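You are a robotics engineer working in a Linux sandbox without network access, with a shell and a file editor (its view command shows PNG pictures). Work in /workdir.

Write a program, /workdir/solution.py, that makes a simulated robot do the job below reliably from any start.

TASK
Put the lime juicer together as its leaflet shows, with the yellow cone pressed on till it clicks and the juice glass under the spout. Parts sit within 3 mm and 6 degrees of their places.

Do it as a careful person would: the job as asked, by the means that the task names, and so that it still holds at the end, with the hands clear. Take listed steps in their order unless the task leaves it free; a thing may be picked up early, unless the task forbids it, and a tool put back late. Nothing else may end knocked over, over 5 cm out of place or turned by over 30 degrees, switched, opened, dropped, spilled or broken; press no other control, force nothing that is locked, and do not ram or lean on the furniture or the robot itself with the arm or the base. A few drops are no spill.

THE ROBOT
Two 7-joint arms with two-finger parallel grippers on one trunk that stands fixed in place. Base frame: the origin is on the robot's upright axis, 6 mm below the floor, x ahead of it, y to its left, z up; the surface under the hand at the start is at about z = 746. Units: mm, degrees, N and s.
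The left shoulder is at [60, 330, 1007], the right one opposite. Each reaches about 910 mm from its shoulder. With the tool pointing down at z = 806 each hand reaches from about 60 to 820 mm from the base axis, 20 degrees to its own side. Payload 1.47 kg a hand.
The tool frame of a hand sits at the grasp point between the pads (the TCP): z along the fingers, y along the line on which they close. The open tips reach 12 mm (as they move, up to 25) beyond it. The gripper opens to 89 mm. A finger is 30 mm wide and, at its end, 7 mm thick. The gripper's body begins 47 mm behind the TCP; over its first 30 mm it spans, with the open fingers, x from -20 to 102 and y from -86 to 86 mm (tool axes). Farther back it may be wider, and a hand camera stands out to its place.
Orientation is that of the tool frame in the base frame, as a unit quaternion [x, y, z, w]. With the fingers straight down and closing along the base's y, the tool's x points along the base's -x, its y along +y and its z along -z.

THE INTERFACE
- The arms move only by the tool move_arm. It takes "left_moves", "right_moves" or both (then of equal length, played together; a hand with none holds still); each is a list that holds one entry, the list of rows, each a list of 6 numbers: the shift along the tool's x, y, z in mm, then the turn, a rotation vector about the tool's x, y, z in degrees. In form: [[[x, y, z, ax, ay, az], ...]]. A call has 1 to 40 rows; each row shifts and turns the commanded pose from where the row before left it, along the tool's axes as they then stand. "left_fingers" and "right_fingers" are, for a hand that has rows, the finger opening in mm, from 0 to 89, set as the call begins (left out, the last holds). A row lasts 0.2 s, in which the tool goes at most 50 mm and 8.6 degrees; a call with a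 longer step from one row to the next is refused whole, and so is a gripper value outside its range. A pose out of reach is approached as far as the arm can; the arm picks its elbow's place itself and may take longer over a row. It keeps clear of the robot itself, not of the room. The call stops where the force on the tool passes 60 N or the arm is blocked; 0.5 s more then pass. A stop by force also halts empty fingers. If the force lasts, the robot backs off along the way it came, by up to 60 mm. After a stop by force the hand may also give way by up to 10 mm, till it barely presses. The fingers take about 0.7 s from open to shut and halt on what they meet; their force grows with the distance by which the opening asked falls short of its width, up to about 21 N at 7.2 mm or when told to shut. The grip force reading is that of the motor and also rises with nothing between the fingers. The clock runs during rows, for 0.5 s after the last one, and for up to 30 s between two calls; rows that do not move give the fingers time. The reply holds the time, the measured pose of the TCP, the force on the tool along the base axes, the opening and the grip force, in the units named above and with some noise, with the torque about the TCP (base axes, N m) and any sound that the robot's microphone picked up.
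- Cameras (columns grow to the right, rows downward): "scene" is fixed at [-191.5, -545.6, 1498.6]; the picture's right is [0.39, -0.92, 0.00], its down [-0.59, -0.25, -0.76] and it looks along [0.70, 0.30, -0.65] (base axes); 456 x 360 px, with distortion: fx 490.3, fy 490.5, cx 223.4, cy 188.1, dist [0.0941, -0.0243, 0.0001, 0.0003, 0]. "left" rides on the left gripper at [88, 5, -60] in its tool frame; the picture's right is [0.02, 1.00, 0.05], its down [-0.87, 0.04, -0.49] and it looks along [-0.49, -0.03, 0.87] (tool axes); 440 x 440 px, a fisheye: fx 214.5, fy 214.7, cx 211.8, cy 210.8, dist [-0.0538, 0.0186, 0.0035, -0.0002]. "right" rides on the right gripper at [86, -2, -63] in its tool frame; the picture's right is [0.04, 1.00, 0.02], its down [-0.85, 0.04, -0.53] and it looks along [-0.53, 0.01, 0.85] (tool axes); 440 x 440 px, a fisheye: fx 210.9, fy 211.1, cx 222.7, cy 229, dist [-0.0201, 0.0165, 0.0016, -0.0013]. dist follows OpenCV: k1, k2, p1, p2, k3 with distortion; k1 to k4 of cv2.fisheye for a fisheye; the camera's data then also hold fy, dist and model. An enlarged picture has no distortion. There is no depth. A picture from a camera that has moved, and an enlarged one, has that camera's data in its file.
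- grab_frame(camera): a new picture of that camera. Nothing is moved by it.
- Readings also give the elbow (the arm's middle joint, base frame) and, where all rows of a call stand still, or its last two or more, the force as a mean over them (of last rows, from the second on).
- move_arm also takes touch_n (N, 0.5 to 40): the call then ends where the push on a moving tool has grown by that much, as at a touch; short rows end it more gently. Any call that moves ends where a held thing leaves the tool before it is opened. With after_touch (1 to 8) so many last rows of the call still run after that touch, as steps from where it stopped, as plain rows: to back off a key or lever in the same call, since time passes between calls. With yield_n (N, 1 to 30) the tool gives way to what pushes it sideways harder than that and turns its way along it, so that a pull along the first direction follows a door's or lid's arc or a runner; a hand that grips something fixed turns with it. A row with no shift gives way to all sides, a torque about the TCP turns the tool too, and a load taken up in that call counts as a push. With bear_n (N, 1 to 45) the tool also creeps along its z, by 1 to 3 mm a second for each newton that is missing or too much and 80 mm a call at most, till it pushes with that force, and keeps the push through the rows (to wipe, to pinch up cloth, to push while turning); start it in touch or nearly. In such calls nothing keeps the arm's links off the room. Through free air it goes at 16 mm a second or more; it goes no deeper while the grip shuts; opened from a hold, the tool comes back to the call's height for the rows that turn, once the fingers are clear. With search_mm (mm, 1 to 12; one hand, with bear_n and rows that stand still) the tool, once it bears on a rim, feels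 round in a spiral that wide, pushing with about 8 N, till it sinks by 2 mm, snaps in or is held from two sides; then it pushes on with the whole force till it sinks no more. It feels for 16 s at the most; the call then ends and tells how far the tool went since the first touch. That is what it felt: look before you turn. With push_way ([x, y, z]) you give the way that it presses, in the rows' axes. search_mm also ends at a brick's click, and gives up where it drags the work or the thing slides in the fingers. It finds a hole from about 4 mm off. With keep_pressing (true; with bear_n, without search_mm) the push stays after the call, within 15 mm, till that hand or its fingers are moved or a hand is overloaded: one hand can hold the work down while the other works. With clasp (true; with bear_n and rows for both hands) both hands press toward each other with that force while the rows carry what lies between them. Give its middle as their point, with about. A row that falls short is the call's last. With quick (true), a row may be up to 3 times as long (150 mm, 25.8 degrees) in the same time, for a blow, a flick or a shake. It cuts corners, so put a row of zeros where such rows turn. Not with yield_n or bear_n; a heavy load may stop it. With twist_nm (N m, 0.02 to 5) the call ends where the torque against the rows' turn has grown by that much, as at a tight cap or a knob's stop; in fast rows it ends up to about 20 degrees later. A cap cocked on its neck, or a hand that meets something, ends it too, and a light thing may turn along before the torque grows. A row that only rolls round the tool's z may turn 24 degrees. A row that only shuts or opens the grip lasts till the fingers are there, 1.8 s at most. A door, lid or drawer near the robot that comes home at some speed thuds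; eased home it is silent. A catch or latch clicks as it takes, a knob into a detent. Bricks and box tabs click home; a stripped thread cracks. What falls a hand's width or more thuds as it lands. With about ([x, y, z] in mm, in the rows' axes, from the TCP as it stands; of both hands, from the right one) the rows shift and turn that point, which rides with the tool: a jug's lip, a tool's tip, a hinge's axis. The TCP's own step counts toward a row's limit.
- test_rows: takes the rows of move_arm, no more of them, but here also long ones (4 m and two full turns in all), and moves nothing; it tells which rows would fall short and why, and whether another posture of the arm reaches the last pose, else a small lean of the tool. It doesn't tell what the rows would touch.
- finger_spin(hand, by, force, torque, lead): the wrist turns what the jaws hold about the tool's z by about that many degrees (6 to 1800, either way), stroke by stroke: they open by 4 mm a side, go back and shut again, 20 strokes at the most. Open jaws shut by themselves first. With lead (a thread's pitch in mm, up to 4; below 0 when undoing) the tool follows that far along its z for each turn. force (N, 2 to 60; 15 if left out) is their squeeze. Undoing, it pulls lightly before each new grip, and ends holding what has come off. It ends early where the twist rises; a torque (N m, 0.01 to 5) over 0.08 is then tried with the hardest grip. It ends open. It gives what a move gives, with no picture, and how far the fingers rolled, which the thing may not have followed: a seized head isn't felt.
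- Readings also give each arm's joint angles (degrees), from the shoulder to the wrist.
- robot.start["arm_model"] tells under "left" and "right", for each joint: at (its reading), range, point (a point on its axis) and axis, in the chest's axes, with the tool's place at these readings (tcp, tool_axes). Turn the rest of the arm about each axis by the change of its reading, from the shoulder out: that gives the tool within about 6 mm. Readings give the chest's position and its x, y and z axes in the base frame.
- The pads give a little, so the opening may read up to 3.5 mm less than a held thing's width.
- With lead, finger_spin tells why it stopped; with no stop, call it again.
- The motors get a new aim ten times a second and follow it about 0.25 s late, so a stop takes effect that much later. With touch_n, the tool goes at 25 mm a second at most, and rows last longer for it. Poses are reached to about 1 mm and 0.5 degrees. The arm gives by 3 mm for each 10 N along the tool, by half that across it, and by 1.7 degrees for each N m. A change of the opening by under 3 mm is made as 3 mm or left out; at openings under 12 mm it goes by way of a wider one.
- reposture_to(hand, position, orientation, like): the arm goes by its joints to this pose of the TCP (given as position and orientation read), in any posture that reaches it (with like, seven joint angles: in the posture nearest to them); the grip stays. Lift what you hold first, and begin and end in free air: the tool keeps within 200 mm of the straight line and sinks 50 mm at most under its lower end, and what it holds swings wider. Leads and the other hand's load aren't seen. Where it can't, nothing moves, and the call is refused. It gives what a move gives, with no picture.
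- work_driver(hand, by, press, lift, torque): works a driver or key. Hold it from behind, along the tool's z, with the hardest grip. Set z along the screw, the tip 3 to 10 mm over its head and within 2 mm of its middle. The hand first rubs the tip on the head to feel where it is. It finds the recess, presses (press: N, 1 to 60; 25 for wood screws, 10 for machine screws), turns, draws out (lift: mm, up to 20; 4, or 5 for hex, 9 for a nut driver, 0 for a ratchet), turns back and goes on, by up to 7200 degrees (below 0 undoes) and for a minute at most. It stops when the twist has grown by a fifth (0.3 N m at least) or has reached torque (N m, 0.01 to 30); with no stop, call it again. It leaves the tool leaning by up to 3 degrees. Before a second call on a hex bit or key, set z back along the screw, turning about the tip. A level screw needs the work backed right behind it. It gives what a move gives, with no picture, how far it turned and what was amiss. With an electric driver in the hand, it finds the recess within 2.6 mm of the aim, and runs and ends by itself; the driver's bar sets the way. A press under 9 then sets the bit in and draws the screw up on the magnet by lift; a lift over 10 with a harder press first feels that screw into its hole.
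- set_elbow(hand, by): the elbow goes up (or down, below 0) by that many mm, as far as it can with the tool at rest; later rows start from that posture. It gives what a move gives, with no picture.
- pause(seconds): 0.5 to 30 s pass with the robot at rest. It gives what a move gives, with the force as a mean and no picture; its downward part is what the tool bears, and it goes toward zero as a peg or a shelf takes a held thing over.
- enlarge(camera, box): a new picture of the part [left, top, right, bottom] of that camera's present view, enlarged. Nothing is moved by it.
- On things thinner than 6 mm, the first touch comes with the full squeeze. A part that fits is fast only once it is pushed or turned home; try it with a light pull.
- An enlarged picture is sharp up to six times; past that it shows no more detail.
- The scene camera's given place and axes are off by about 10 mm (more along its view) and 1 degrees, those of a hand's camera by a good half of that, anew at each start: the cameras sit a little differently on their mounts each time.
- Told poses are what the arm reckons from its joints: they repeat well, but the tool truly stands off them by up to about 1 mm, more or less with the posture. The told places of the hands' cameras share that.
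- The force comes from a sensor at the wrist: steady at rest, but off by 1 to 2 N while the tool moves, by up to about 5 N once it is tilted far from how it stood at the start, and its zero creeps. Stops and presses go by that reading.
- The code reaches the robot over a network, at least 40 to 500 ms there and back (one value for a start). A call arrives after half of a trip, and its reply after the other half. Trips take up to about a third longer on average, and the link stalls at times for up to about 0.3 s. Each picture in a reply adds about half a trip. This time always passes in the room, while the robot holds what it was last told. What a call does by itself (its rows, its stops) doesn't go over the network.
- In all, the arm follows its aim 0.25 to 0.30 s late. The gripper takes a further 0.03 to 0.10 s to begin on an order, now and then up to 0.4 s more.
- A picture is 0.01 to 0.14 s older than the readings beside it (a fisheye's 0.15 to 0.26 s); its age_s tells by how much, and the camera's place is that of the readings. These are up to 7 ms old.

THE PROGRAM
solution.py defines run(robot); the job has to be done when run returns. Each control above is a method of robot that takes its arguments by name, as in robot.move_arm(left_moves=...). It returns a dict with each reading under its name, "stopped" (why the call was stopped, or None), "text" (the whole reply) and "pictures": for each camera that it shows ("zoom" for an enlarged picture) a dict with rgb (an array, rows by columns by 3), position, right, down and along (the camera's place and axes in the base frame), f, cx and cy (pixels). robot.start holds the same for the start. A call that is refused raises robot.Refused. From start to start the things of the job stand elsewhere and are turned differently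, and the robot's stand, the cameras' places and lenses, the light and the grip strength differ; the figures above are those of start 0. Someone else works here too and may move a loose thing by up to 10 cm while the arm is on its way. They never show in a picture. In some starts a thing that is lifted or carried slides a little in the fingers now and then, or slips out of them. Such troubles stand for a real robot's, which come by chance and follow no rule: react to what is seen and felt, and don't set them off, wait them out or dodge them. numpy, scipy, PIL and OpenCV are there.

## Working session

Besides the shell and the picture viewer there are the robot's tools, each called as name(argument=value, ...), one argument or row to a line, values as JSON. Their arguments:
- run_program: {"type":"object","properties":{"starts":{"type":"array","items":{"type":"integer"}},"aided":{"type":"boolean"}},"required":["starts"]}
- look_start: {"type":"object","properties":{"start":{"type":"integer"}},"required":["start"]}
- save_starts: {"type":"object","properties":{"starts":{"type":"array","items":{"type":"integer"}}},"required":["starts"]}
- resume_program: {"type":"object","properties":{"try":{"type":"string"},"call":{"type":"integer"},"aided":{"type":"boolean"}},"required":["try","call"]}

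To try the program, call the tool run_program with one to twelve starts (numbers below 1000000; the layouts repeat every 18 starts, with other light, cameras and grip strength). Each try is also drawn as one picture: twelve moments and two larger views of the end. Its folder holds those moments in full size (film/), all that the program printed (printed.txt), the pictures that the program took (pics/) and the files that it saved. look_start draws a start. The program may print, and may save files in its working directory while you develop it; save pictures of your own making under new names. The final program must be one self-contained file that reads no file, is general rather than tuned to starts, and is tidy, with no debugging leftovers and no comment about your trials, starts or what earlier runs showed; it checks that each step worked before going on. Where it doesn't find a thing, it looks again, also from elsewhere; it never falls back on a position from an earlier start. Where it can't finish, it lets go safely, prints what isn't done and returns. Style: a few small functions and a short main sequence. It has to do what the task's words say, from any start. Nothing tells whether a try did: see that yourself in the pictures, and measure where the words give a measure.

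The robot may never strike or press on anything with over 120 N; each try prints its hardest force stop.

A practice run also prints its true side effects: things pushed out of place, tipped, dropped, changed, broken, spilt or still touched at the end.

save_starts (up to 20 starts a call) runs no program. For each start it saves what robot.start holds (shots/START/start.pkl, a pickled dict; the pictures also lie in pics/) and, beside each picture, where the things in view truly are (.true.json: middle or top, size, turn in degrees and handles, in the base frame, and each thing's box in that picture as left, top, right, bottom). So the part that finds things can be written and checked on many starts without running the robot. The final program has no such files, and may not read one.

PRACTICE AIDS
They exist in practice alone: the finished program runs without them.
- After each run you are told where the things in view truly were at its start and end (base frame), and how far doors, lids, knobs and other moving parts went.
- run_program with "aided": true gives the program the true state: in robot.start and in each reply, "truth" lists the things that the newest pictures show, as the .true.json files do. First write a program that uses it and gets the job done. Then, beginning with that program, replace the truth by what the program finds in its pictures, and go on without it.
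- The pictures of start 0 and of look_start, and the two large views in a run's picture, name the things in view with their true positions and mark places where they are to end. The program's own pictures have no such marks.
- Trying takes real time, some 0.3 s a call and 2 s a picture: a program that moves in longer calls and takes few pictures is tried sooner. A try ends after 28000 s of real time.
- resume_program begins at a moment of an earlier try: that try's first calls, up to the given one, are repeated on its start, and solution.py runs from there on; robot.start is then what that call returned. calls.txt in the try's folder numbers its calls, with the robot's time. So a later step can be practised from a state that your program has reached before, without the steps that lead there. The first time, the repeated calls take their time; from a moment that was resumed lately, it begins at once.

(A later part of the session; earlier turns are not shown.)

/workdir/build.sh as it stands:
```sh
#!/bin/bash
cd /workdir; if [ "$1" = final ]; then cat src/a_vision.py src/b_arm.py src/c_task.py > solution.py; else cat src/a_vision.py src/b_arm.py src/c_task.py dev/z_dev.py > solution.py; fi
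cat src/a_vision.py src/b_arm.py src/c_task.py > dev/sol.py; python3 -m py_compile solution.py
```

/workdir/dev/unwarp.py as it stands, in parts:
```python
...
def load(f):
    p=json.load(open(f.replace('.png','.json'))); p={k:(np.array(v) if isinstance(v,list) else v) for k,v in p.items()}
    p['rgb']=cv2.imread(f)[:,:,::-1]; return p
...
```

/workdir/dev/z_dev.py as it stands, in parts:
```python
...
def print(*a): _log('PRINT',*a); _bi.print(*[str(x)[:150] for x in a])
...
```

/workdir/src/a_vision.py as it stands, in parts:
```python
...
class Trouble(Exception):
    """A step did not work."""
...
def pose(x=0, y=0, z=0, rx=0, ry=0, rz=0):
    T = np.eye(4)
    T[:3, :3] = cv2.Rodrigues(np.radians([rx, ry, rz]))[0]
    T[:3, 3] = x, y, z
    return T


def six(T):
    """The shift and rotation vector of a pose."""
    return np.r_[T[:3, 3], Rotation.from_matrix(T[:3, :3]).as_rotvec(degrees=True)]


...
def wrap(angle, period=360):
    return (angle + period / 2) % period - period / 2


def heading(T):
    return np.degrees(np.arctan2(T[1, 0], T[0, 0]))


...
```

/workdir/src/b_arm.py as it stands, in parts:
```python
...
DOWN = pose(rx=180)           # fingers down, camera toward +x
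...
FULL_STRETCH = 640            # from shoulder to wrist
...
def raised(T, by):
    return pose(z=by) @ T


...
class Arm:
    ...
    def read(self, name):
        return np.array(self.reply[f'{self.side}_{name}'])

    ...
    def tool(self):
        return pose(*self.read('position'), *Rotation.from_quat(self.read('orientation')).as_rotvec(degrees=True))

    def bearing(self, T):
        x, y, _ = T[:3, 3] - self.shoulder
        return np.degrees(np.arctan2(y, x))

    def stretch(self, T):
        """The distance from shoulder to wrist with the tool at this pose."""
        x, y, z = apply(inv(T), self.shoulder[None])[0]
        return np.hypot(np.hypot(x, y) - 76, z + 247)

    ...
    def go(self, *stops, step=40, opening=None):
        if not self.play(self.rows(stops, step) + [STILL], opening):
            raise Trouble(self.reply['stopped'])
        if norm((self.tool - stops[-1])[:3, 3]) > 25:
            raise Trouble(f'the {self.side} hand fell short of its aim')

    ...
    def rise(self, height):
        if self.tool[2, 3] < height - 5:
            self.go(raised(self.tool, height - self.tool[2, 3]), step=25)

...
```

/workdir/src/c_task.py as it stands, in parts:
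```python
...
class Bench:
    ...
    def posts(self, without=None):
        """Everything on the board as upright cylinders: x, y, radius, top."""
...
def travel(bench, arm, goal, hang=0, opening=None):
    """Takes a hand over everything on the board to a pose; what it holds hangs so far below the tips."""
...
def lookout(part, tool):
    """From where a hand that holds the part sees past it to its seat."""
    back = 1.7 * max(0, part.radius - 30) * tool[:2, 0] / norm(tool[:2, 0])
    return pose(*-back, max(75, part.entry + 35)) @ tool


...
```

```bash
cd /workdir && cat src/b_arm.py && cat src/c_task.py && cat dev/z_dev.py
```

```text
# ---------------------------------------------------------------- the arms

DOWN = pose(rx=180)           # fingers down, camera toward +x
STILL = [0.0] * 6
FULL_STRETCH = 640            # from shoulder to wrist


def tip_length(opening):
    """How far the finger tips reach beyond the TCP; they swing on links 55 mm long."""
    return np.sqrt(55 ** 2 - (opening / 2 - 9) ** 2) - 30


def raised(T, by):
    return pose(z=by) @ T


@dataclass
class Gripper:
    """The gripper's shape at one opening, in the tool's axes."""
    opening: float

    def holds(self, points):
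        x, out = abs(points[..., 0]), abs(points[..., 1]) - self.opening / 2
        back = tip_length(self.opening) - points[..., 2]
        fingers = (x < 17) & (back > -1.5) & (out > -.8) & (out < np.where(back < 38, 15, 50))
        return fingers | (x < 28) & (points[..., 2] < -45)

    def corners(self):
        half, tip = self.opening / 2, tip_length(self.opening)
        side = [(0, half, tip), (15, half + 7, tip), (8, half + 14, tip - 9), (15, half + 20, tip - 42),
                (8, half + 50, -55), (22, 50, -50), (25, 0, -50), (30, 0, -100), (38, 0, -150)]
        camera = [(x, y, z) for x, z in ((78, -68), (95, -58), (110, -82)) for y in (-16, 16)]
        return np.array([(x * i, y * j, z) for x, y, z in side for i, j in product((1, -1), repeat=2)] + camera)


class Arm:
    def __init__(self, robot, side):
        self.robot, self.side, self.reply = robot, side, robot.start
        self.sign = 1 if side == 'left' else -1
        self.shoulder = np.add(robot.start['chest position'], robot.start['arm_model'][side]['point'][0])
        self.lens = robot.start['pictures'].get(side) or robot.grab_frame(camera=side)['pictures'][side]
        self.mount, self.white = np.eye(4), white_of(self.lens)
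        self.first_view = View(self.lens, self.mount, self.white)
        self.bracket = inv(self.tool) @ self.first_view.told
        self.clicked = False

    def read(self, name):
        return np.array(self.reply[f'{self.side}_{name}'])

    @property
    def tool(self):
        return pose(*self.read('position'), *Rotation.from_quat(self.read('orientation')).as_rotvec(degrees=True))

    def bearing(self, T):
        x, y, _ = T[:3, 3] - self.shoulder
        return np.degrees(np.arctan2(y, x))

    def stretch(self, T):
        """The distance from shoulder to wrist with the tool at this pose."""
        x, y, z = apply(inv(T), self.shoulder[None])[0]
        return np.hypot(np.hypot(x, y) - 76, z + 247)

    def strain(self, T):
        """How awkward a pose is: 0 for an easy one, 100 and more for one out of reach."""
        stretch, twist = self.stretch(T), abs(wrap(heading(T) - self.bearing(T)))
        return (100 * (stretch > FULL_STRETCH) + (max(0, stretch - 595) / 18) ** 2 + (max(0, 250 - stretch) / 25) ** 2
                + (twist / 160) ** 8)

    def rows(self, stops, step):
        """Rows through these poses; the wrist turns the way that keeps it off its end stop."""
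        poses = [self.tool]
        wrist = self.sign * self.read('joint angles')[6]
        twist = wrist + wrap(heading(self.tool) - self.bearing(self.tool) - wrist)
        for stop in stops:
            start, goal = poses[-1], wrap(heading(stop) - self.bearing(stop))
            if abs(goal) > 165 and goal * twist < 0:
                goal += 360 * np.sign(twist)
            spin, twist = goal + self.bearing(stop) - twist - self.bearing(start), goal
            shift = (stop - start)[:3, 3]
            rest = six(inv(start) @ pose(rz=-spin) @ stop)[3:]
            n = int(max(norm(shift) / step, (abs(spin) + norm(rest)) / 8)) + 1
            poses += [pose(*start[:3, 3] + shift * t, rz=spin * t) @ pose(0, 0, 0, *six(start)[3:]) @ pose(0, 0, 0, *rest * t)
                      for t in np.arange(1, n + 1) / n]
        return [six(inv(a) @ b).tolist() for a, b in zip(poses, poses[1:])]

    def play(self, rows, opening=None, **options):
        """Plays rows; tells whether they all ran."""
        if opening is not None:
            options[f'{self.side}_fingers'] = float(min(opening, 89))
        for k in range(0, len(rows), 40):
            self.reply = self.robot.move_arm(**{f'{self.side}_moves': [rows[k:k + 40]]}, **options)
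            heard = str(self.reply.get('heard'))
            self.clicked |= 'snap' in heard or 'click' in heard
            if self.reply['stopped']:
                return False
        return True

    def go(self, *stops, step=40, opening=None):
        if not self.play(self.rows(stops, step) + [STILL], opening):
            raise Trouble(self.reply['stopped'])
        if norm((self.tool - stops[-1])[:3, 3]) > 25:
            raise Trouble(f'the {self.side} hand fell short of its aim')

    def settle(self, T):
        """Takes out what is left of the way to a pose."""
        for _ in range(4):
            error = six(inv(T) @ self.tool)
            if norm((self.tool - T)[:2, 3]) < .25 and norm(error[:3]) < 1 and norm(error[3:]) < .4:
                break
            self.go(T, step=10)

    def feel_to(self, T, force=4):
        """Goes slowly toward a pose; tells whether it touched something on the way."""
        return not self.play(self.rows([T], 4), touch_n=force)

    def fingers(self, opening):
        self.play([STILL] * 3, opening)

    def holds(self, part):
        return abs(self.read('opening') - part.width * part.size) < 2.5 + part.width / 15

    def rise(self, height):
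        if self.tool[2, 3] < height - 5:
            self.go(raised(self.tool, height - self.tool[2, 3]), step=25)

    def look(self, at=None, radius=0, blockers=()):
        """A new view: the whole one, or one enlarged to a ball round a point."""
        blockers = [*blockers, (Gripper(self.read('opening')), self.tool)]
        if at is not None:
            centre = apply(inv(self.tool @ self.bracket @ self.mount), at[None])[0]
            middle = project(self.lens, centre)
            half = np.clip(self.lens['f'] * np.arctan(radius / norm(centre)), 37, 150)
            if norm(middle - (self.lens['cx'], self.lens['cy'])) + half < 230:
                box = np.clip([middle - half, middle + half], 0, self.lens['rgb'].shape[1::-1])
                picture = self.robot.enlarge(camera=self.side, box=[int(v) for v in box.flat])['pictures']['zoom']
                return View(picture, self.mount, self.white, max(1, .5 * picture['f'] / norm(centre)), blockers)
        return View(self.robot.grab_frame(camera=self.side)['pictures'][self.side], self.mount, self.white, 1, blockers)


# ---------------------------------------------------------------- the work place

ORDER = [CUP, GRID, SPINDLE, GLASS, BOWL, SIEVE, SMALL_CONE, LARGE_CONE, COVER]
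RESTS_ON = {GRID: CUP, SIEVE: BOWL, SMALL_CONE: SPINDLE, LARGE_CONE: SMALL_CONE, COVER: SIEVE}
PLAINEST_FIRST = [SIEVE, BOWL, LARGE_CONE, SMALL_CONE, CUP, COVER, SPINDLE, GRID, GLASS]
SEEN = .35                    # the least score of a part that is really there


class Bench:
    """The arms, and what is known of where things are."""

    def __init__(self, robot):
        self.arms = [Arm(robot, 'left'), Arm(robot, 'right')]
        self.workers = []     # the arms that reach the juicer
        self.board = self.base = None
        self.loose = {}       # poses of the parts still to be fitted
        self.fitted = {}      # poses of the fitted parts, in the juicer's axes

    def things(self):
        return {BASE: self.base, **self.loose, **{part: self.base @ T for part, T in self.fitted.items()}}

    def seat(self, part):
        return self.base @ pose(part.seat[0] * part.size, 0, part.seat[1] * part.size)

    def posts(self, without=None):
        """Everything on the board as upright cylinders: x, y, radius, top."""
        rows = []
        for part, T in self.things().items():
            if part is not without:
                x, radius, height = np.multiply(part.annex, part.size)
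                rows += [(*T[:2, 3], part.radius, T[2, 3] + part.height),
                         (*(T @ pose(x))[:2, 3], radius, T[2, 3] + height)]
        return np.array(rows)

    def look(self, arm, part, T):
        """An enlarged view of a part that is expected at T."""
        middle = (T @ pose(part.annex[0] / 5, 0, part.height * .6))[:3, 3]
        radius = np.hypot(part.radius, part.height / 2) + part.annex[0] / 5 + 12
        near = [(other, at) for other, at in self.things().items() if norm((at - T)[:2, 3]) < 150]
        return arm.look(middle, radius, near)


def travel(bench, arm, goal, hang=0, opening=None):
    """Takes a hand over everything on the board to a pose; what it holds hangs so far below the tips."""
    for other in bench.arms:
        if other is not arm:
            park(bench, other)
    height = max(bench.posts()[:, 3].max() + hang + 55, min(arm.tool[2, 3], goal[2, 3]))
    arm.go(*[raised(T, max(0, height - T[2, 3])) for T in (arm.tool, goal)], goal, opening=opening)


def park(bench, arm):
    """Takes a hand up and out of the way, in front of its shoulder."""
    home = pose(*arm.shoulder + (270, 70 * arm.sign, 75), rz=90 * arm.sign) @ DOWN
    if norm((arm.tool - home)[:3, 3]) > 30:
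        arm.rise(bench.posts()[:, 3].max() + 70)
        arm.go(home)


def vantage(arm, T, height, twist, lean=0):
    """A tool pose over T, drawn back toward the shoulder till it is within easy reach."""
    tool = pose(*T[:3, 3] + (0, 0, height), rz=arm.bearing(T) + twist) @ DOWN @ pose(ry=lean)
    toward = (arm.shoulder - T[:3, 3])[:2]
    while arm.stretch(tool) > 605:
        tool = pose(*5 * toward / norm(toward)) @ tool
    return tool


def find_juicer(bench):
    """Finds board and juicer base roughly; if the first views don't show them, from other places."""
    views = [arm.first_view for arm in bench.arms]
    for twist in (110, -110, 0, None):
        bench.board, size = find_board(views, bench.arms[0].shoulder[2] - 255)
        score, bench.base = candidates(views, BASE, bench.board, {})[0]
        if score > SEEN:
            Part.size = size
            return
        if twist is None:
            raise Trouble('the juicer base is not in sight')
        for arm in bench.arms:
            arm.go(vantage(arm, pose(*arm.shoulder + (420, -120 * arm.sign, 0)), 100, -twist * arm.sign))
        views = [arm.look() for arm in bench.arms]


def calibrate(bench, arm):
    """Looks at the juicer base from all round. That gives its pose, the set's size and how the camera sits."""
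    views, seen = [], []
    way = np.sign(wrap(heading(arm.tool) - arm.bearing(arm.tool)))
    for twist, height, lean in ((140, 290, 0), (110, 215, -15), (35, 280, 0), (-40, 215, 20), (-130, 240, 0)):
        travel(bench, arm, vantage(arm, bench.base, height, twist * way, lean))
        view = bench.look(arm, BASE, bench.base)
        T, score = spot(view, BASE, seen[-1] if seen else bench.base, 21, 16 if seen else 32)
        if score > SEEN:
            views.append(view)
            seen.append(T)
    if len(views) < 4:
        raise Trouble('the juicer base is not where it was')
    bench.base, size, mount = fit(views, BASE, seen[-1], (20, 20, 20, 0, 0, 3, .04, 6, 6, 6, .7, .7, .7),
                                  first=seen, reaches=(3, 3, 2, 2, 1.3, 1))
    Part.size *= size
    arm.mount = arm.mount @ mount


def survey(bench, twist=120):
    """Looks over the whole board and finds the base and every part that is still loose."""
    views = []
    for y, side in ((-210, 1), (-110, -1), (110, 1), (210, -1)):
        over = bench.board @ pose(20, y)
        arm = min(bench.workers, key=lambda arm: arm.stretch(over @ DOWN))
        travel(bench, arm, vantage(arm, over, 260, twist * side))
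        views.append(arm.look())
    bench.board = fit(views, BOARD, raised(bench.board, bench.base[2, 3] - bench.board[2, 3]),
                      (10, 10, 0, 0, 0, 2), reaches=(10, 5, 3, 2))[0]
    if np.mean([scores(view, BASE, bench.base[None]) for view in views]) < SEEN:
        bench.base = fit(views, BASE, candidates(views, BASE, bench.board, {})[0][1], (3, 3, 0, 0, 0, 3))[0]
    bench.loose = {}
    for part in PLAINEST_FIRST:
        if part not in bench.fitted:
            score, T = candidates(views, part, bench.board, bench.things())[0]
            if score > SEEN / 2:
                bench.loose[part] = T


def get_ready(bench):
    find_juicer(bench)
    bench.workers = [arm for arm in bench.arms if arm.stretch(raised(bench.base, 200) @ DOWN) < FULL_STRETCH + 90]
    for arm in sorted(bench.workers, key=lambda arm: -arm.stretch(bench.base @ DOWN)):
        calibrate(bench, arm)
    survey(bench)


# ---------------------------------------------------------------- choosing a grip

def grip_pose(part, T, facing, lean, side):
    """The tool pose that grips an upright part at T, with the camera toward facing."""
    height = part.tips * part.size + 5 + 9 * abs(np.sin(np.radians(lean)))
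    return (pose(*T[:3, 3], rz=facing) @ pose(0, side * part.aside * part.size, height) @ DOWN
            @ pose(ry=lean) @ pose(z=5 - tip_length(part.width * part.size)))


def lookout(part, tool):
    """From where a hand that holds the part sees past it to its seat."""
    back = 1.7 * max(0, part.radius - 30) * tool[:2, 0] / norm(tool[:2, 0])
    return pose(*-back, max(75, part.entry + 35)) @ tool


def crowding(bench, posts, tool, opening):
    """How close the gripper comes to other things, and to whatever stands behind the board; 0 if well clear."""
    points = apply(tool, Gripper(opening).corners())
    beside = norm(points[:, None, :2] - posts[:, :2], axis=2) - posts[:, 2]
    x, _, z = apply(inv(bench.board), points).T
    gap = min(np.maximum(beside, points[:, None, 2] - posts[:, 3]).min(), (195 + .3 * z - x).min())
    return (max(0, 12 - gap) / 4) ** 2 + 30 * (gap < 1)


def plan(bench, part, T):
    """The easiest way to take a part from T to its seat: the arm, and its tool poses at both ends."""
    seat, opening = bench.seat(part), part.width + 16
    posts = bench.posts(without=part)
    round_seat = posts[norm(posts[:, :2] - seat[:2, 3], axis=1) > 20]
    facings = np.arange(0, 360, 10)
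    options = []
    for arm, lean, side in product(bench.workers, (0, -7, 7, -14, 14, -21, 21, -30, 30), (1, -1) if part.aside else (1,)):
        takes = [grip_pose(part, T, heading(T) + facing, lean, side) for facing in facings]
        puts = [grip_pose(part, seat, heading(seat) + facing, lean, side) for facing in facings]
        take_cost = [max(arm.strain(tool), arm.strain(raised(tool, 70))) + crowding(bench, posts, tool, opening)
                     + min(norm(six(inv(arm.tool) @ tool)[3:]), 20) / 60 for tool in takes]
        put_cost = [max(arm.strain(tool), arm.strain(lookout(part, tool))) + crowding(bench, round_seat, tool, opening)
                    for tool in puts]
        cost = np.add.outer(take_cost, put_cost) + (lean / 10) ** 2
        turn = np.subtract.outer(facings, facings)
        cost += 500 * (turn % part.period > 0) if part.period else 0
        cost += abs(wrap(turn + heading(T) - heading(seat))) / 600
        i, j = np.unravel_index(cost.argmin(), cost.shape)
        options.append((cost[i, j], arm, takes[i], puts[j]))
    cost, arm, take, put = min(options, key=lambda option: option[0])
    if cost > 100:
        raise Trouble(f'no hand can take the {part.name} to its seat')
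    return arm, take, put


# ---------------------------------------------------------------- fitting one part

def pick(bench, part):
    """Takes a part up. Gives the arm, the part's pose in the tool and the tool pose planned at the seat."""
    T = bench.loose[part]
    for _ in range(4):
        arm, take, put = plan(bench, part, T)
        clear = part.height - part.tips * part.size + 12
        travel(bench, arm, raised(take, clear + 25), opening=part.width + 16)
        view = bench.look(arm, part, T)
        seen, score = spot(view, part, T)
        if part is GRID:
            seen, score = spot(view, part, turned([view], part, seen), 0)
        if score < SEEN:
            raise Trouble(f'the {part.name} is not where it was')
        turn = wrap(heading(seen) - heading(T), part.period) if part.period else 0
        take = pose(*seen[:3, 3], rz=turn) @ pose(*-T[:3, 3]) @ take
        T = bench.loose[part] = seen
        if abs(turn) < 8:
            break
    arm.settle(raised(take, clear))
    if arm.feel_to(take) and arm.tool[2, 3] > take[2, 3] + 3:
        raise Trouble(f'the fingers met something on their way to the {part.name}')
    arm.settle(raised(take, max(0, arm.tool[2, 3] - take[2, 3] - .5)))
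    arm.fingers(0)
    if not arm.holds(part):
        raise Trouble(f'the fingers missed the {part.name}')
    held = inv(arm.tool) @ bench.loose.pop(part)
    arm.go(raised(arm.tool, 25), step=6)
    return arm, held, put


def in_hand(bench, arm, part, held):
    """Looks how the part sits in the fingers now; it may have slid or swung between them."""
    T, pads = arm.tool @ held, arm.tool @ pose(z=12)
    view = bench.look(arm, part, T)
    slides = np.array(list(product(span(9, 1.5), span(12, 1.5), span(15, 3))))
    poses = np.array([pads @ pose(x, 0, z, ry=swing) @ inv(pads) @ T for x, z, swing in slides])
    T = poses[np.argmax(scores(view, part, poses) - norm(slides, axis=1) / 200)]
    T = fit([view], part, T, (2, .4, 2, .7, 2, 4 if part.period else 0), pivot=pads)[0]
    if not arm.holds(part) or scores(view, part, T[None])[0] < SEEN * .7:
        raise Trouble(f'the {part.name} no longer sits in the fingers as it was taken')
    return inv(arm.tool) @ T


def find_seat(bench, arm, part, held):
    """Looks past the held part at the juicer; gives the pose in which the part goes in."""
    bench.loose[part] = arm.tool @ held
    view = bench.look(arm, BASE, bench.base) if part.seat[0] == 0 else arm.look(
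        bench.seat(CUP)[:3, 3], 75, bench.things().items())
    del bench.loose[part]
    base, score = spot(view, BASE, bench.base, 4)
    if score < SEEN:
        raise Trouble('the juicer base is not where it was')
    seat = base @ inv(bench.base) @ bench.seat(part)
    bench.base = pose(*(seat - bench.seat(part))[:3, 3]) @ bench.base
    seat = bench.seat(part)
    below = RESTS_ON.get(part)
    if below:
        top = bench.base @ bench.fitted[below] @ pose(z=below.height)
        seat = pose(*.6 * (top - seat)[:2, 3]) @ seat
    return seat


def lower(bench, arm, part, held, seat):
    """Lowers the held part into a seat by touch; where it catches, it looks and tries again close by."""
    for miss in [(0, 0), (0, 0), (1, 0), (-1, 0), (0, 1), (0, -1), (1, 1), (-1, -1), (-1, 1), (1, -1)]:
        held = in_hand(bench, arm, part, held)
        turn = heading(arm.tool @ held) - heading(seat)
        turn -= wrap(turn, part.period) if part.period else 0
        goal = seat @ pose(*np.multiply(miss, .9), rz=turn) @ inv(held)
        arm.settle(raised(goal, part.entry + 4))
        arm.feel_to(raised(goal, -4))
        if not arm.holds(part):
            raise Trouble(f'the {part.name} left the fingers')
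        if arm.tool[2, 3] - goal[2, 3] < part.drop + 2.5:
            return arm.tool @ held
        arm.go(raised(goal, part.entry + 10), step=10)
    raise Trouble(f'the {part.name} does not go into its seat')


def let_go(arm, part):
    arm.fingers(part.width + 13)
    arm.go(raised(arm.tool, part.height - part.tips * part.size + 30), step=12)


def check_seated(bench, arm, part, guess):
    """Looks whether a part that was let go sits in its place."""
    seat = bench.seat(part)
    guess = pose(*seat[:3, 3], rz=heading(guess))
    T, score = spot(bench.look(arm, part, guess), part, guess, 6, 4, lean=2)
    if score < SEEN * .7:
        raise Trouble(f'the {part.name} does not show in its seat')
    turn = wrap(heading(T) - heading(seat), part.period) if part.period else 0
    if norm((T - seat)[:3, 3]) > 2.8 + (part.drop if part is SMALL_CONE else 0) or max(tilt(T), abs(turn)) > 5:
        bench.loose[part] = T
        raise Trouble(f'the {part.name} sits off its place')
    bench.fitted[part] = inv(bench.base) @ T


def fit_part(bench, part):
    arm, held, put = pick(bench, part)
    travel(bench, arm, lookout(part, put), hang=part.tips)
    seat = find_seat(bench, arm, part, held)
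    arm.go(raised(put, part.entry + 22), step=20)
    T = lower(bench, arm, part, held, seat)
    let_go(arm, part)
    check_seated(bench, arm, part, T)


def press_cone(bench):
    """Presses on the yellow cone's tip with shut fingers, harder step by step, till it clicks."""
    tip = bench.base @ bench.fitted[SMALL_CONE] @ pose(z=SMALL_CONE.height)
    options = [(arm, lean, pose(*tip[:3, 3], rz=facing) @ DOWN @ pose(ry=lean) @ pose(z=-tip_length(0)))
               for arm, lean, facing in product(bench.workers, span(15, 5), span(180, 15))]
    arm, _, tool = min(options, key=lambda o: o[0].strain(raised(o[2], 15)) + (o[1] / 5) ** 2 + o[0].stretch(o[2]) / 500)
    travel(bench, arm, raised(tool, 25), opening=0)
    arm.settle(raised(tool, 8))
    zero = arm.read('contact_force')
    arm.feel_to(raised(tool, -6))
    for _ in range(25):
        force = arm.read('contact_force') - zero
        if arm.clicked or norm(force) > 51:
            break
        arm.play(arm.rows([pose(*.15 * force[:2], -1.2) @ arm.tool], 4) + [STILL] * 2)
    arm.go(raised(tool, 50), step=5)
    if not arm.clicked:
        raise Trouble('the yellow cone did not click')


def run(robot):
    bench = Bench(robot)
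    get_ready(bench)
    for part in ORDER:
        for attempt in range(4):
            try:
                fit_part(bench, part)
                break
            except Trouble as trouble:
                print(f'{part.name}: {trouble}')
                for arm in bench.arms:
                    if arm.holds(part):
                        return
                survey(bench)
                if part not in bench.loose:
                    return
        else:
            return
        if part is SMALL_CONE and not any(arm.clicked for arm in bench.arms):
            press_cone(bench)
    for arm in bench.arms:
        park(bench, arm)


# ======== DEV WRAPPER (logging only)
import pickle as _pk, time as _time, traceback as _tb, builtins as _bi
_LOG=open('log.txt','w'); _TR={}; _VIEWS=[]; _S={'n':0,'t':0,'elb':9999}
_TN={'yellow cone':'small cone','orange cone':'large cone'}
np.set_printoptions(precision=1,suppress=True,linewidth=200)
def _log(*a): _bi.print(f"[{_S['n']} {_S['t']:.0f}s]",*a,file=_LOG,flush=True)
def print(*a): _log('PRINT',*a); _bi.print(*[str(x)[:150] for x in a])
class _Proxy:
    def __init__(s,r): s._r=r; s.start=r.start; s.Refused=r.Refused; s._t(r.start)
    def _t(s,r):
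        for t in r.get('truth') or []:
            o=_TR.get(t['name']); _TR[t['name']]=t
            if o and t['name']!=_S.get('part') and norm(np.subtract(o['centre'],t['centre']))>4: _log('TRUTH MOVED',t['name'],o['centre'],t['centre'],'yaw',o.get('yaw'),t.get('yaw'),'tilt',t.get('tilt'))
    def __getattr__(s,k):
        def f(**kw):
            r=getattr(s._r,k)(**kw); _S['n']+=1; _S['t']=r.get('time_s',_S['t']); s._t(r)
            if k=='move_arm':
                sd='left' if 'left_moves' in kw else 'right'; g=lambda n:r[f'{sd}_{n}']
                ex=[l[:170] for l in r['text'].split('\n') if not l.startswith(('left_','right_','chest','time_s','stops so far')) and 'joints allow' not in l]
                ex=['touch' if 'changed by as much' in l else l for l in ex]
                _S['elb']=min(_S['elb'],g('elbow')[2])
                _log('   mv',sd[0],len(kw[sd+'_moves'][0]),g('position'),'F',g('contact_force'),'o',g('opening'),'j',[int(x) for x in g('joint angles')],'e',[int(x) for x in g('elbow')])
                if ex and ex!=['touch']: _log('EVENT',ex)
            return r
        return f
def _true(part):
    t=_TR.get(_TN.get(part.name,part.name))
    if not t: return None
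    return np.array(t['centre'])-pose(rz=t['yaw']-90)[:3,0]*part.size*{'juicer base':38.9,'juice bowl':15.5}.get(t['name'],0),t['yaw']-90,t['tilt']
def _err(part,T):
    g=_true(part); c=(T@pose(z=part.height/2))[:3,3]
    return f"{T[:3,3]} h{heading(T):.1f} t{tilt(T):.1f}"+(f" ERR {c-g[0]} yaw {wrap(heading(T)-g[1],part.period) if part.period else 0:.1f} truetilt {g[2]}" if g else '')
def _wrapf(name,after=None,before=None):
    f=globals()[name]
    def g(*a,**k):
        if before: before(*a,**k)
        r=f(*a,**k)
        if after: after(r,*a,**k)
        return r
    globals()[name]=g
_vi=View.__init__
def _vinit(s,picture,mount,white,blur=1,blockers=()):
    _vi(s,picture,mount,white,blur,blockers); s.k=len(_VIEWS)
    _VIEWS.append(dict(n=_S['n'],picture={k:v for k,v in picture.items() if k!='rgb'},mount=mount,white=white,blur=blur,size=Part.size,blockers=[(getattr(b,'name',None) or float(b.opening),T) for b,T in blockers],truth=dict(_TR),uses=[]))
View.__init__=_vinit
def _a_scores(r,view,part,poses,**k):
    if len(poses)==1: _S['score']=r[0]; _VIEWS[view.k]['uses'].append((part.name,poses[0],r[0]))
_wrapf('scores',_a_scores)
_wrapf('spot',lambda r,view,part,*a,**k:_log(' spot',part.name,f'v{view.k} score {r[1]:.2f}',_err(part,r[0])))
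_wrapf('candidates',lambda r,views,part,*a,**k:_log(' cand',part.name,[round(float(x[0]),2) for x in r],_err(part,r[0][1])))
_wrapf('calibrate',lambda r,bench,arm:_log('CAL',arm.side,np.round(six(arm.mount),2).tolist(),f'size {Part.size:.4f}',_err(BASE,bench.base)))
_wrapf('in_hand',lambda r,bench,arm,part,held:_log(' in_hand',part.name,f"v{len(_VIEWS)-1} score {_S['score']:.2f}",'change',six(pose(z=-12)@r@inv(held)@pose(z=12)),_err(part,arm.tool@r)))
_wrapf('plan',lambda r,bench,part,*a:_log('PLAN',part.name,r[0].side,*[f'| psi {wrap(heading(t)-r[0].bearing(t)):.0f} lean {180-tilt(t):.0f} str {r[0].stretch(t):.0f}' for t in r[1:3]],f'crowd {crowding(bench,bench.posts(part),r[1],part.width+16):.1f}'),lambda bench,part,*a:_S.update(part=_TN.get(part.name,part.name)))
_wrapf('lower',lambda r,bench,arm,part,held,seat:_log(' lowered',part.name,(r-seat)[:3,3]))
_wrapf('check_seated',lambda r,bench,arm,part,*a:_log('SEATED',part.name,six(inv(bench.seat(part))@bench.base@bench.fitted[part])[:3]))
_run=run
def run(robot):
    p=_Proxy(robot); t0=_time.process_time()
    try: _run(p)
    except Exception: print('CRASH'); _log(_tb.format_exc())
    if _TR:
        for c in ('scene','left','right'): p.grab_frame(camera=c)
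        b=_true(BASE); B=pose(*b[0]-(0,0,BASE.height/2),rz=b[1]); bad=[]; out=[]
        for part in ORDER:
            g=_true(part); e=g[0]-(B@pose(part.seat[0]*part.size,0,part.seat[1]*part.size+part.height/2))[:3,3]; y=wrap(g[1]-b[1],part.period) if part.period else 0
            out.append(f"{part.name.split()[-1]} {norm(e):.1f}"+(f"/{y:.0f}" if part.period else '')+(f"/t{g[2]}" if g[2] else ''))
            if norm(e)>3 or abs(y)>6 or g[2]>5: bad.append(part.name)
        _log('RESULT','OK' if not bad else f'BAD {len(bad)}',' '.join(out))
    _log(f"END cpu {_time.process_time()-t0:.0f} views {len(_VIEWS)} low elbow {_S['elb']}")
    _pk.dump(_VIEWS,open('views.pkl','wb'))
```

```bash
cd /workdir && ls runs runs/009_start4 && cat runs/009_start4/log.txt
```

```text
runs:
002_start4
003_start4
004_start4
005_start4
006_start4
009_start4

runs/009_start4:
calls.txt
film
film.png
log.txt
pics
printed.txt
solution.py
views.pkl
[0 0s]  cand juicer base [0.73, 0.43, 0.28] [544.7  -3.2 755.8] h-160.8 t0.0 ERR [-2.1  1.1 -2. ] yaw 0.2 truetilt 0
[1 10s]    mv r 35 [330.3, -400.2, 1081.2] F [0.2, 0.0, 0.0] o 88.7 j [-12, -38, -1, 131, 0, 87, 76] e [-79, -299, 1268]
[2 12s]    mv l 9 [544.5, -3.2, 1045.8] F [0.1, 0.5, 0.1] o 88.7 j [47, 23, -17, 73, 7, 83, -144] e [183, 220, 1255]
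[3 12s]  spot juicer base v2 score 0.92 [550.2  -7.2 756.4] h-160.6 t0.0 ERR [ 3.6 -2.8 -1.8] yaw 0.4 truetilt 0
[4 16s]    mv l 9 [545.1, -2.9, 970.6] F [0.3, 0.2, 0.2] o 88.7 j [60, 21, -25, 93, -6, 63, -104] e [152, 209, 1262]
[5 16s]  spot juicer base v3 score 0.84 [552.5  -4.9 756.3] h-160.6 t0.0 ERR [ 6.  -0.5 -1.9] yaw 0.4 truetilt 0
[6 20s]    mv l 15 [545.2, -2.5, 1036.3] F [-0.1, 0.2, 0.0] o 88.7 j [58, 25, -33, 75, 14, 82, -43] e [171, 202, 1252]
[7 20s]  spot juicer base v4 score 0.93 [550.5   0.7 756.6] h-160.6 t0.0 ERR [ 4.   5.2 -1.6] yaw 0.4 truetilt 0
[8 25s]    mv l 15 [544.2, -4.3, 970.6] F [0.4, 0.1, 0.4] o 88.7 j [84, 18, -50, 106, 1, 46, 42] e [112, 210, 1274]
[9 25s]  spot juicer base v5 score 0.95 [545.4   0.8 755.3] h-160.7 t0.0 ERR [-1.2  5.2 -2.9] yaw 0.3 truetilt 0
[10 29s]    mv l 17 [544.6, -3.2, 996.3] F [0.1, 0.3, 0.2] o 88.7 j [74, 34, -57, 80, 28, 80, 113] e [151, 160, 1233]
[11 29s]  spot juicer base v6 score 0.93 [543.1  -6.5 756. ] h-160.9 t0.0 ERR [-3.5 -2.1 -2.2] yaw 0.1 truetilt 0
[11 29s] CAL left [4.2, -0.92, -4.77, -0.0, -0.04, 0.16] size 1.0008 [547.2  -3.3 757.4] h-160.9 t0.0 ERR [ 0.4  1.  -0.4] yaw 0.1 truetilt 0
[12 33s]    mv l 13 [337.0, 384.7, 1077.1] F [0.1, 0.2, 0.1] o 88.7 j [62, -62, -39, 128, -35, 103, 122] e [-19, 558, 1180]
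[12 33s] EVENT ['the left forearm leant on something, up to 24 N', 'stopped in row 13 (left hand): the arm was blocked; the commanded pose is now the measured one']
[12 33s] PRINT CRASH
[12 33s] Traceback (most recent call last):
  File "solution.py", line 928, in run
    try: _run(p)
         ~~~~^^^
  File "solution.py", line 848, in run
    get_ready(bench)
    ~~~~~~~~~^^^^^^^
  File "solution.py", line 662, in get_ready
    calibrate(bench, arm)
    ~~~~~~~~~^^^^^^^^^^^^
  File "solution.py", line 906, in g
    r=f(*a,**k)
  File "solution.py", line 624, in calibrate
    travel(bench, arm, vantage(arm, bench.base, height, twist * way, lean))
    ~~~~~~^^^^^^^^^^^^^^^^^^^^^^^^^^^^^^^^^^^^^^^^^^^^^^^^^^^^^^^^^^^^^^^^^
  File "solution.py", line 581, in travel
    park(bench, other)
    ~~~~^^^^^^^^^^^^^^
  File "solution.py", line 591, in park
    arm.go(home)
    ~~~~~~^^^^^^
  File "solution.py", line 495, in go
    raise Trouble(self.reply['stopped'])
<run_path>.Trouble: stopped in row 13 (left hand): the arm was blocked; the commanded pose is now the measured one

[15 33s] RESULT BAD 9 cup 120.0 grid 287.6/9 spindle 193.9/-20 glass 220.9 bowl 194.9/12 sieve 222.1 cone 307.0 cone 285.3 cover 298.4
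[15 33s] END cpu 4 views 7 low elbow 1180.2
```

```bash
cd /workdir && python3 -c "
import pickle,numpy as np
d=pickle.load(open('shots/4/start.pkl','rb'))
import pprint
pprint.pprint(d['arm_model'],width=200)
for s in range(18):
    d=pickle.load(open(f'shots/{s}/start.pkl','rb'))
    print(s,d['left_position'],d['left_joint angles'],d['left_elbow'],'|',d['right_position'],d['right_joint angles'],d['right_elbow'])
"; ls dev
```

```text
{'left': {'at': [52.53, -22.55, -15.71, 116.34, -5.99, 85.51, -141.53],
          'axis': [[0.0, 0.0, -1.0], [0.7937, 0.6083, 0.0], [0.2333, -0.3044, -0.9236], [0.6119, 0.7841, -0.1039], [-0.7808, 0.6198, 0.079], [0.6217, 0.7832, 0.0002], [0.0004, -0.0006, 1.0]],
          'point': [[60.0, 330.0, 0.0], [60.0, 330.0, 0.0], [-8.3, 419.2, 270.6], [31.3, 390.8, 290.0], [308.5, 181.1, 339.8], [308.5, 181.1, 339.8], [368.0, 133.9, 242.7]],
          'range': [[-175.0, 175.0], [-116.0, 118.0], [-175.0, 175.0], [-3.0, 181.0], [-175.0, 175.0], [-95.0, 178.0], [-175.0, 175.0]],
          'slides': [False, False, False, False, False, False, False],
          'tcp': [368.0, 134.0, 92.9],
          'tool_axes': [[-1.0, -0.0004, 0.0004], [-0.0004, 1.0, 0.0006], [-0.0004, 0.0006, -1.0]]},
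 'right': {'at': [64.75, -29.52, -36.62, 122.44, -17.19, 82.32, -145.77],
           'axis': [[0.0, 0.0, 1.0], [-0.9044, 0.4266, 0.0], [-0.2102, -0.4456, 0.8702], [-0.5045, 0.8119, 0.2939], [0.8195, 0.5574, -0.1332], [-0.5623, 0.8269, 0.0011], [-0.0002, 0.0011, -1.0]],
           'point': [[60.0, -330.0, 0.0], [60.0, -330.0, 0.0], [-1.6, -460.6, 255.0], [42.4, -440.8, 275.7], [344.1, -263.3, 303.5], [344.1, -263.3, 303.5], [406.9, -220.4, 206.5]],
           'range': [[-175.0, 175.0], [-116.0, 118.0], [-175.0, 175.0], [-3.0, 181.0], [-175.0, 175.0], [-95.0, 178.0], [-175.0, 175.0]],
           'slides': [False, False, False, False, False, False, False],
           'tcp': [406.9, -220.3, 56.7],
           'tool_axes': [[-1.0, 0.0003, 0.0002], [0.0003, 1.0, 0.0011], [-0.0002, 0.0011, -1.0]]}}
0 [390.2, -23.3, 1147.9] [42.4, 3.7, 4.8, 82.7, -0.3, 93.7, -132.9] [110.0, 279.1, 1296.0] | [429.7, -482.7, 1094.6] [-81.7, -24.4, 46.9, 110.9, 17.5, 86.5, 141.3] [84.8, -237.0, 1289.1]
1 [373.9, 118.2, 1128.7] [51.4, -18.7, -13.8, 108.6, -4.4, 89.6, -141.6] [41.0, 374.0, 1301.0] | [406.1, -221.9, 1082.2] [90.4, -43.1, -49.2, 117.9, -31.2, 93.1, -131.6] [101.0, -504.9, 1243.8]
2 [371.5, 124.1, 1106.4] [52.0, -20.7, -14.7, 113.9, -5.2, 86.1, -141.5] [36.0, 382.2, 1299.0] | [408.1, -218.1, 1043.3] [64.8, -29.2, -37.5, 125.5, -17.6, 79.0, -145.5] [42.9, -440.0, 1282.9]
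3 [388.4, -48.8, 1052.5] [39.7, 4.3, 9.8, 97.9, -0.7, 77.9, -130.4] [111.0, 276.1, 1294.9] | [313.2, -432.5, 1146.6] [-61.5, -41.6, 22.3, 118.8, 14.8, 100.3, 138.2] [2.0, -180.9, 1258.1]
4 [368.0, 133.9, 1099.8] [52.5, -22.5, -15.7, 116.3, -6.0, 85.5, -141.5] [31.1, 390.8, 1296.7] | [406.8, -220.2, 1063.9] [64.7, -29.5, -36.6, 122.4, -17.2, 82.3, -145.8] [42.0, -440.9, 1283.0]
5 [359.4, 156.1, 1136.6] [64.5, -27.0, -24.6, 111.9, -10.9, 92.9, -138.2] [41.1, 420.9, 1289.9] | [430.4, -171.8, 1077.8] [65.4, -18.8, -35.4, 113.9, -10.9, 81.7, -146.8] [65.0, -392.2, 1298.2]
6 [362.9, 148.1, 1082.6] [65.1, -27.6, -26.0, 121.1, -11.8, 84.3, -137.1] [41.0, 425.2, 1288.0] | [423.1, -187.4, 1078.4] [93.8, -35.3, -53.1, 114.5, -27.5, 88.8, -132.8] [111.1, -470.1, 1263.9]
7 [385.8, 255.6, 1113.4] [68.8, -37.7, -37.1, 117.4, -21.6, 94.0, -143.6] [36.9, 478.0, 1263.9] | [363.7, -145.4, 1118.5] [61.0, -25.2, -22.2, 114.2, -9.3, 89.3, -139.1] [38.0, -410.0, 1293.0]
8 [418.5, 197.3, 1054.9] [71.8, -26.7, -41.4, 120.8, -17.5, 80.4, -143.3] [62.9, 433.0, 1285.9] | [416.4, -202.2, 1044.4] [65.4, -25.8, -37.4, 123.4, -15.7, 78.0, -145.8] [52.0, -425.0, 1289.1]
9 [440.2, 141.9, 1050.3] [54.8, -12.0, -25.7, 114.6, -5.3, 76.2, -149.1] [70.0, 355.0, 1303.2] | [404.8, -224.5, 1086.3] [89.8, -43.1, -48.6, 117.5, -30.9, 93.7, -132.0] [99.1, -505.1, 1245.1]
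10 [410.1, 214.4, 1083.9] [71.1, -29.9, -39.9, 118.0, -18.7, 86.1, -143.4] [55.9, 446.1, 1281.0] | [356.1, -163.7, 1095.7] [61.2, -29.7, -23.3, 120.8, -11.3, 86.9, -138.7] [28.2, -431.1, 1284.8]
11 [418.2, 199.0, 1119.6] [93.9, -35.9, -50.5, 108.4, -27.2, 95.7, -133.5] [110.0, 472.0, 1264.0] | [443.3, -134.1, 1060.3] [64.8, -11.6, -33.9, 111.7, -6.6, 78.1, -147.1] [79.0, -356.9, 1303.0]
12 [498.2, 17.1, 1083.3] [18.5, 13.3, 20.2, 82.2, -4.5, 85.4, -141.4] [163.1, 276.2, 1281.0] | [454.3, -452.2, 1029.5] [-70.9, -19.6, 46.7, 119.7, 14.7, 74.5, 150.1] [75.0, -256.9, 1294.9]
13 [385.8, 66.8, 1103.9] [37.6, -11.2, 1.2, 106.5, 0.2, 84.7, -141.3] [54.9, 333.2, 1305.2] | [419.9, -387.8, 1038.9] [-59.4, -30.9, 39.9, 126.3, 19.6, 79.0, 152.4] [30.0, -213.0, 1279.0]
14 [414.8, 205.6, 1115.7] [92.9, -37.6, -49.7, 110.0, -27.9, 95.7, -133.2] [107.9, 480.1, 1259.9] | [366.1, -139.0, 1137.1] [58.7, -22.7, -20.0, 109.6, -7.6, 91.9, -140.2] [40.1, -397.0, 1295.7]
15 [387.7, 51.6, 1088.6] [45.2, -9.2, -4.3, 106.9, -0.7, 82.5, -139.0] [66.1, 329.0, 1305.0] | [462.9, -427.9, 1060.1] [-64.6, -18.3, 43.7, 114.5, 12.7, 79.2, 155.1] [69.1, -263.9, 1297.1]
16 [455.1, 87.0, 1037.2] [31.4, -3.0, 0.2, 108.7, 0.0, 74.3, -148.3] [90.9, 311.0, 1302.1] | [390.6, -246.9, 1081.3] [63.8, -35.1, -35.6, 122.5, -19.5, 87.5, -145.7] [29.1, -463.1, 1270.9]
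17 [382.5, 83.9, 1136.4] [43.5, -12.6, -5.2, 102.4, -1.2, 90.2, -141.6] [54.2, 341.9, 1304.1] | [449.9, -338.2, 1034.4] [80.2, -46.0, -58.5, 120.6, -37.9, 88.3, -146.9] [70.9, -527.2, 1230.2]
cal4.pkl
col.py
fit0.py
fit1.py
fit2.py
fit3.py
lib0.py
mech_test.py
mont.py
sol.py
summ.py
t_coarse.py
unwarp.py
z_dev.py
```

View /workdir/runs/009_start4/film.png

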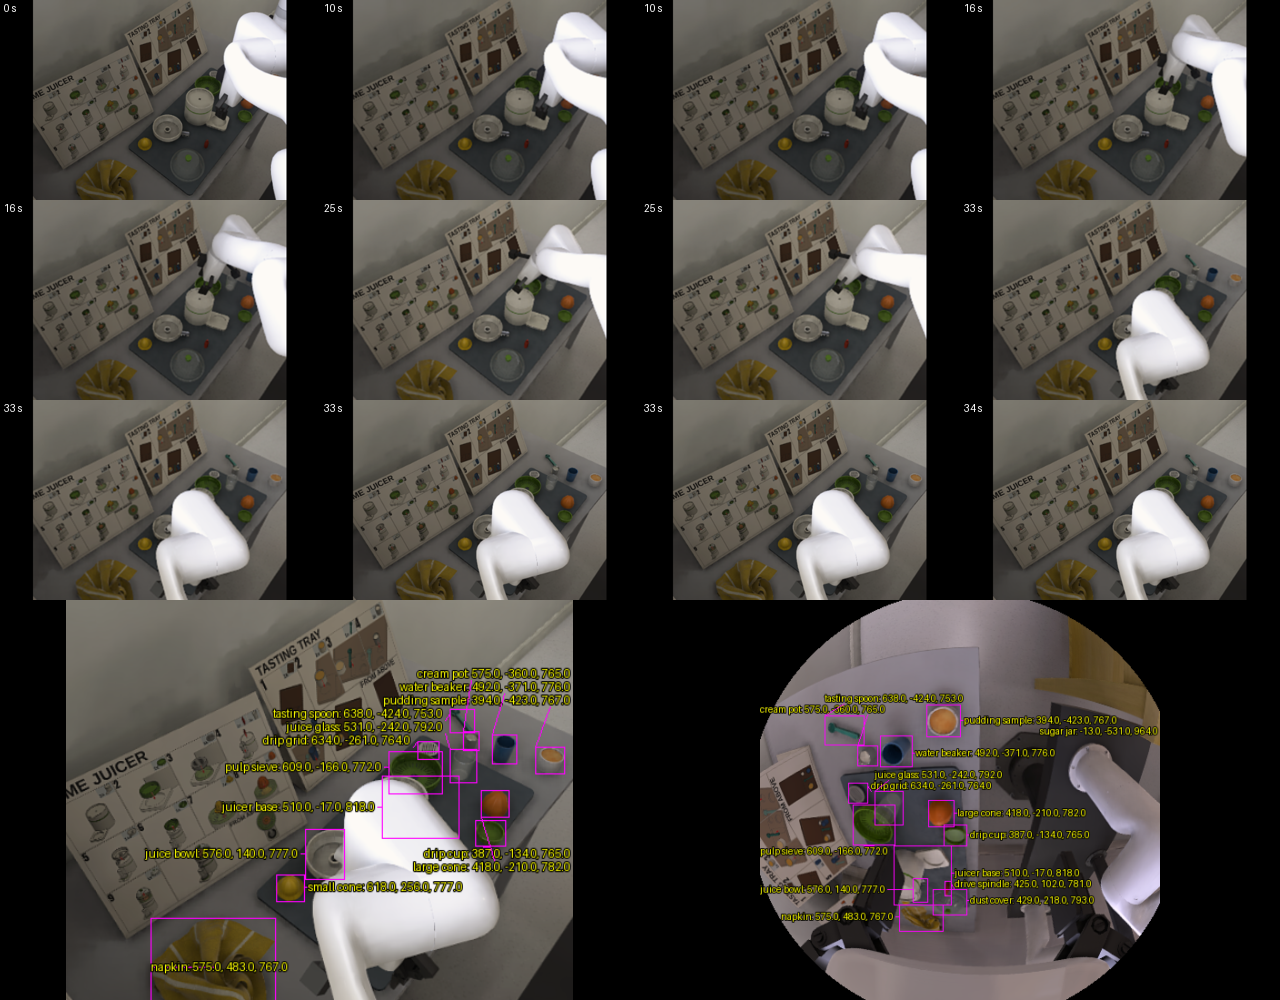

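```bash
cd /workdir && python3 - <<'EOF'
import re
p='src/b_arm.py'; s=open(p).read()
s=s.replace('''    def rows(self, stops, step):''','''    def drawn_in(self, T, stretch=FULL_STRETCH + 3):
        """The pose, drawn back toward the shoulder as far as the arm's length asks."""
        toward = (self.shoulder - T[:3, 3])[:2]
        while self.stretch(T) > stretch:
            T = pose(*toward / norm(toward)) @ T
        return T

    def rows(self, stops, step):''')
s=s.replace('''        return [six(inv(a) @ b).tolist() for a, b in zip(poses, poses[1:])]''','''        poses[1:] = map(self.drawn_in, poses[1:])
        return [six(inv(a) @ b).tolist() for a, b in zip(poses, poses[1:])]''')
s=s.replace('''        if norm((self.tool - stops[-1])[:3, 3]) > 25:
            raise Trouble(f'the {self.side} hand fell short of its aim')
''','''        if norm((self.tool - self.drawn_in(stops[-1]))[:3, 3]) > 25:
            raise Trouble(f'the {self.side} hand fell short of its aim')

    def swing(self, T):
        """Goes to a pose by the joints and ends with the elbow on top, where it is clear of the room."""
        T = self.drawn_in(T, 610)
        twist = np.clip(wrap(heading(T) - self.bearing(T)), -155, 155)
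        T = pose(*T[:3, 3], rz=self.bearing(T) + twist - heading(T)) @ pose(*-T[:3, 3]) @ T
        self.reply = self.robot.reposture_to(
            hand=self.side, position=T[:3, 3].tolist(), orientation=Rotation.from_matrix(T[:3, :3]).as_quat().tolist(),
            like=[float(-self.sign * self.bearing(T)), 0, 0, 90, 0, 90, float(self.sign * twist)])
        if self.reply['stopped']:
            raise Trouble(self.reply['stopped'])
''')
open(p,'w').write(s)
p='src/c_task.py'; s=open(p).read()
a=s.index('def travel('); b=s.index('def find_juicer')
s=s[:a]+'''def travel(bench, arm, goal, opening=None):
    """Takes an empty hand over everything on the board to a pose."""
    for other in bench.arms:
        if other is not arm:
            park(bench, other)
    way = six(inv(arm.tool) @ goal)
    if norm((goal - arm.tool)[:2, 3]) > 25 or norm(way[3:]) > 30:
        height = bench.top() + 85
        arm.rise(height)
        arm.swing(at_least(goal, height))
    arm.go(at_least(goal, min(arm.tool[2, 3], bench.top() + 45)), goal, opening=opening)


def carry(bench, arm, part, goal):
    """Takes a held part over everything on the board."""
    height = bench.top() + part.tips + 45
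    arm.go(at_least(arm.tool, height), at_least(goal, height), goal, step=30)


def park(bench, arm):
    """Takes a hand up and out of the way, in front of its shoulder."""
    home = pose(*arm.shoulder + (330, 70 * arm.sign, 90)) @ DOWN
    if norm((arm.tool - home)[:3, 3]) > 30:
        arm.rise(bench.top() + 85)
        arm.swing(home)


def vantage(arm, T, height, twist, lean=0):
    """A tool pose within easy reach from which to look at T."""
    return arm.drawn_in(pose(*T[:3, 3] + (0, 0, height), rz=arm.bearing(T) + twist) @ DOWN @ pose(ry=lean), 605)


'''+s[b:]
s=s.replace('''    def look(self, arm, part, T):
        """An enlarged''','''    def top(self):
        return self.posts()[:, 3].max()

    def look(self, arm, part, T):
        """An enlarged''')
s=s.replace("travel(bench, arm, lookout(part, put), hang=part.tips)","carry(bench, arm, part, lookout(part, put))")
s=s.replace("arm.go(vantage(arm, pose(*arm.shoulder","arm.swing(vantage(arm, pose(*arm.shoulder")
open(p,'w').write(s)
p='src/b_arm.py'; s=open(p).read()
s=s.replace('''@dataclass
class Gripper:''','''def at_least(T, height):
    return raised(T, max(0, height - T[2, 3]))


@dataclass
class Gripper:''')
s=s.replace("self.go(raised(self.tool, height - self.tool[2, 3]), step=25)","self.go(at_least(self.tool, height), step=30)")
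open(p,'w').write(s)
p='dev/z_dev.py'; s=open(p).read()
s=s.replace("if k=='move_arm':","if k in('move_arm','reposture_to','set_elbow'):").replace("sd='left' if 'left_moves' in kw else 'right';","sd=kw.get('hand') or ('left' if 'left_moves' in kw else 'right');").replace("len(kw[sd+'_moves'][0])","len(kw[sd+'_moves'][0]) if k=='move_arm' else k[:3]")
open(p,'w').write(s)
EOF
./build.sh
```

```text
(no output)
```

run_program(
  starts=[4],
  aided=true,
)

```text
start 4: the program ran to its end; ended at 275 s after 175 calls; force stops 0; side effects: jc spindle is still touched; picture: runs/010_start4/film.png
truly, at the start (base frame, mm): juicer base middle [510.0, -17.0, 818.0], turned -71.0 degrees; drip cup middle [387.0, -134.0, 765.0], turned -66.0 degrees; drip grid middle [634.0, -261.0, 764.0], turned 118.0 degrees; juice glass middle [531.0, -242.0, 792.0], turned -137.0 degrees; drive spindle middle [425.0, 102.0, 781.0], turned 89.0 degrees; juice bowl middle [576.0, 140.0, 777.0], turned -59.0 degrees; pulp sieve middle [609.0, -166.0, 772.0], turned -50.0 degrees; large cone middle [418.0, -210.0, 782.0], turned -150.0 degrees; dust cover middle [429.0, 218.0, 793.0], turned -16.0 degrees; small cone middle [618.0, 256.0, 777.0], turned 32.0 degrees; water beaker middle [492.0, -371.0, 776.0], turned -104.0 degrees; pudding sample middle [394.0, -423.0, 767.0], turned -131.0 degrees; cream pot middle [575.0, -360.0, 765.0], turned -47.0 degrees; draining board middle [517.0, -3.0, 752.0], turned -88.0 degrees; tasting spoon middle [638.0, -424.0, 753.0], turned -116.0 degrees
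truly, at the end (base frame, mm): juicer base middle [511.0, -17.0, 818.0], turned -71.0 degrees; drip cup middle [456.0, -36.0, 771.0], turned -89.0 degrees; drip grid middle [455.0, -36.0, 774.0], turned -71.0 degrees; juice glass middle [531.0, -242.0, 792.0], turned -137.0 degrees; drive spindle middle [550.0, -2.0, 914.0], turned 88.0 degrees; juice bowl middle [576.0, 140.0, 777.0], turned -59.0 degrees; pulp sieve middle [609.0, -167.0, 772.0], turned -50.0 degrees; large cone middle [418.0, -210.0, 782.0], turned -150.0 degrees; dust cover middle [429.0, 218.0, 793.0], turned -16.0 degrees; small cone middle [618.0, 256.0, 777.0], turned 32.0 degrees; draining board middle [518.0, -3.0, 752.0], turned -88.0 degrees; pudding sample middle [394.0, -423.0, 767.0], turned -131.0 degrees; water beaker middle [492.0, -371.0, 776.0], turned -104.0 degrees; tasting tray leaflet middle [875.0, -186.0, 887.0], turned -90.0 degrees; cream pot middle [575.0, -360.0, 765.0], turned -47.0 degrees; tasting spoon middle [638.0, -424.0, 753.0], turned -116.0 degrees
drive spindle: the drive spindle does not go into its seat
```

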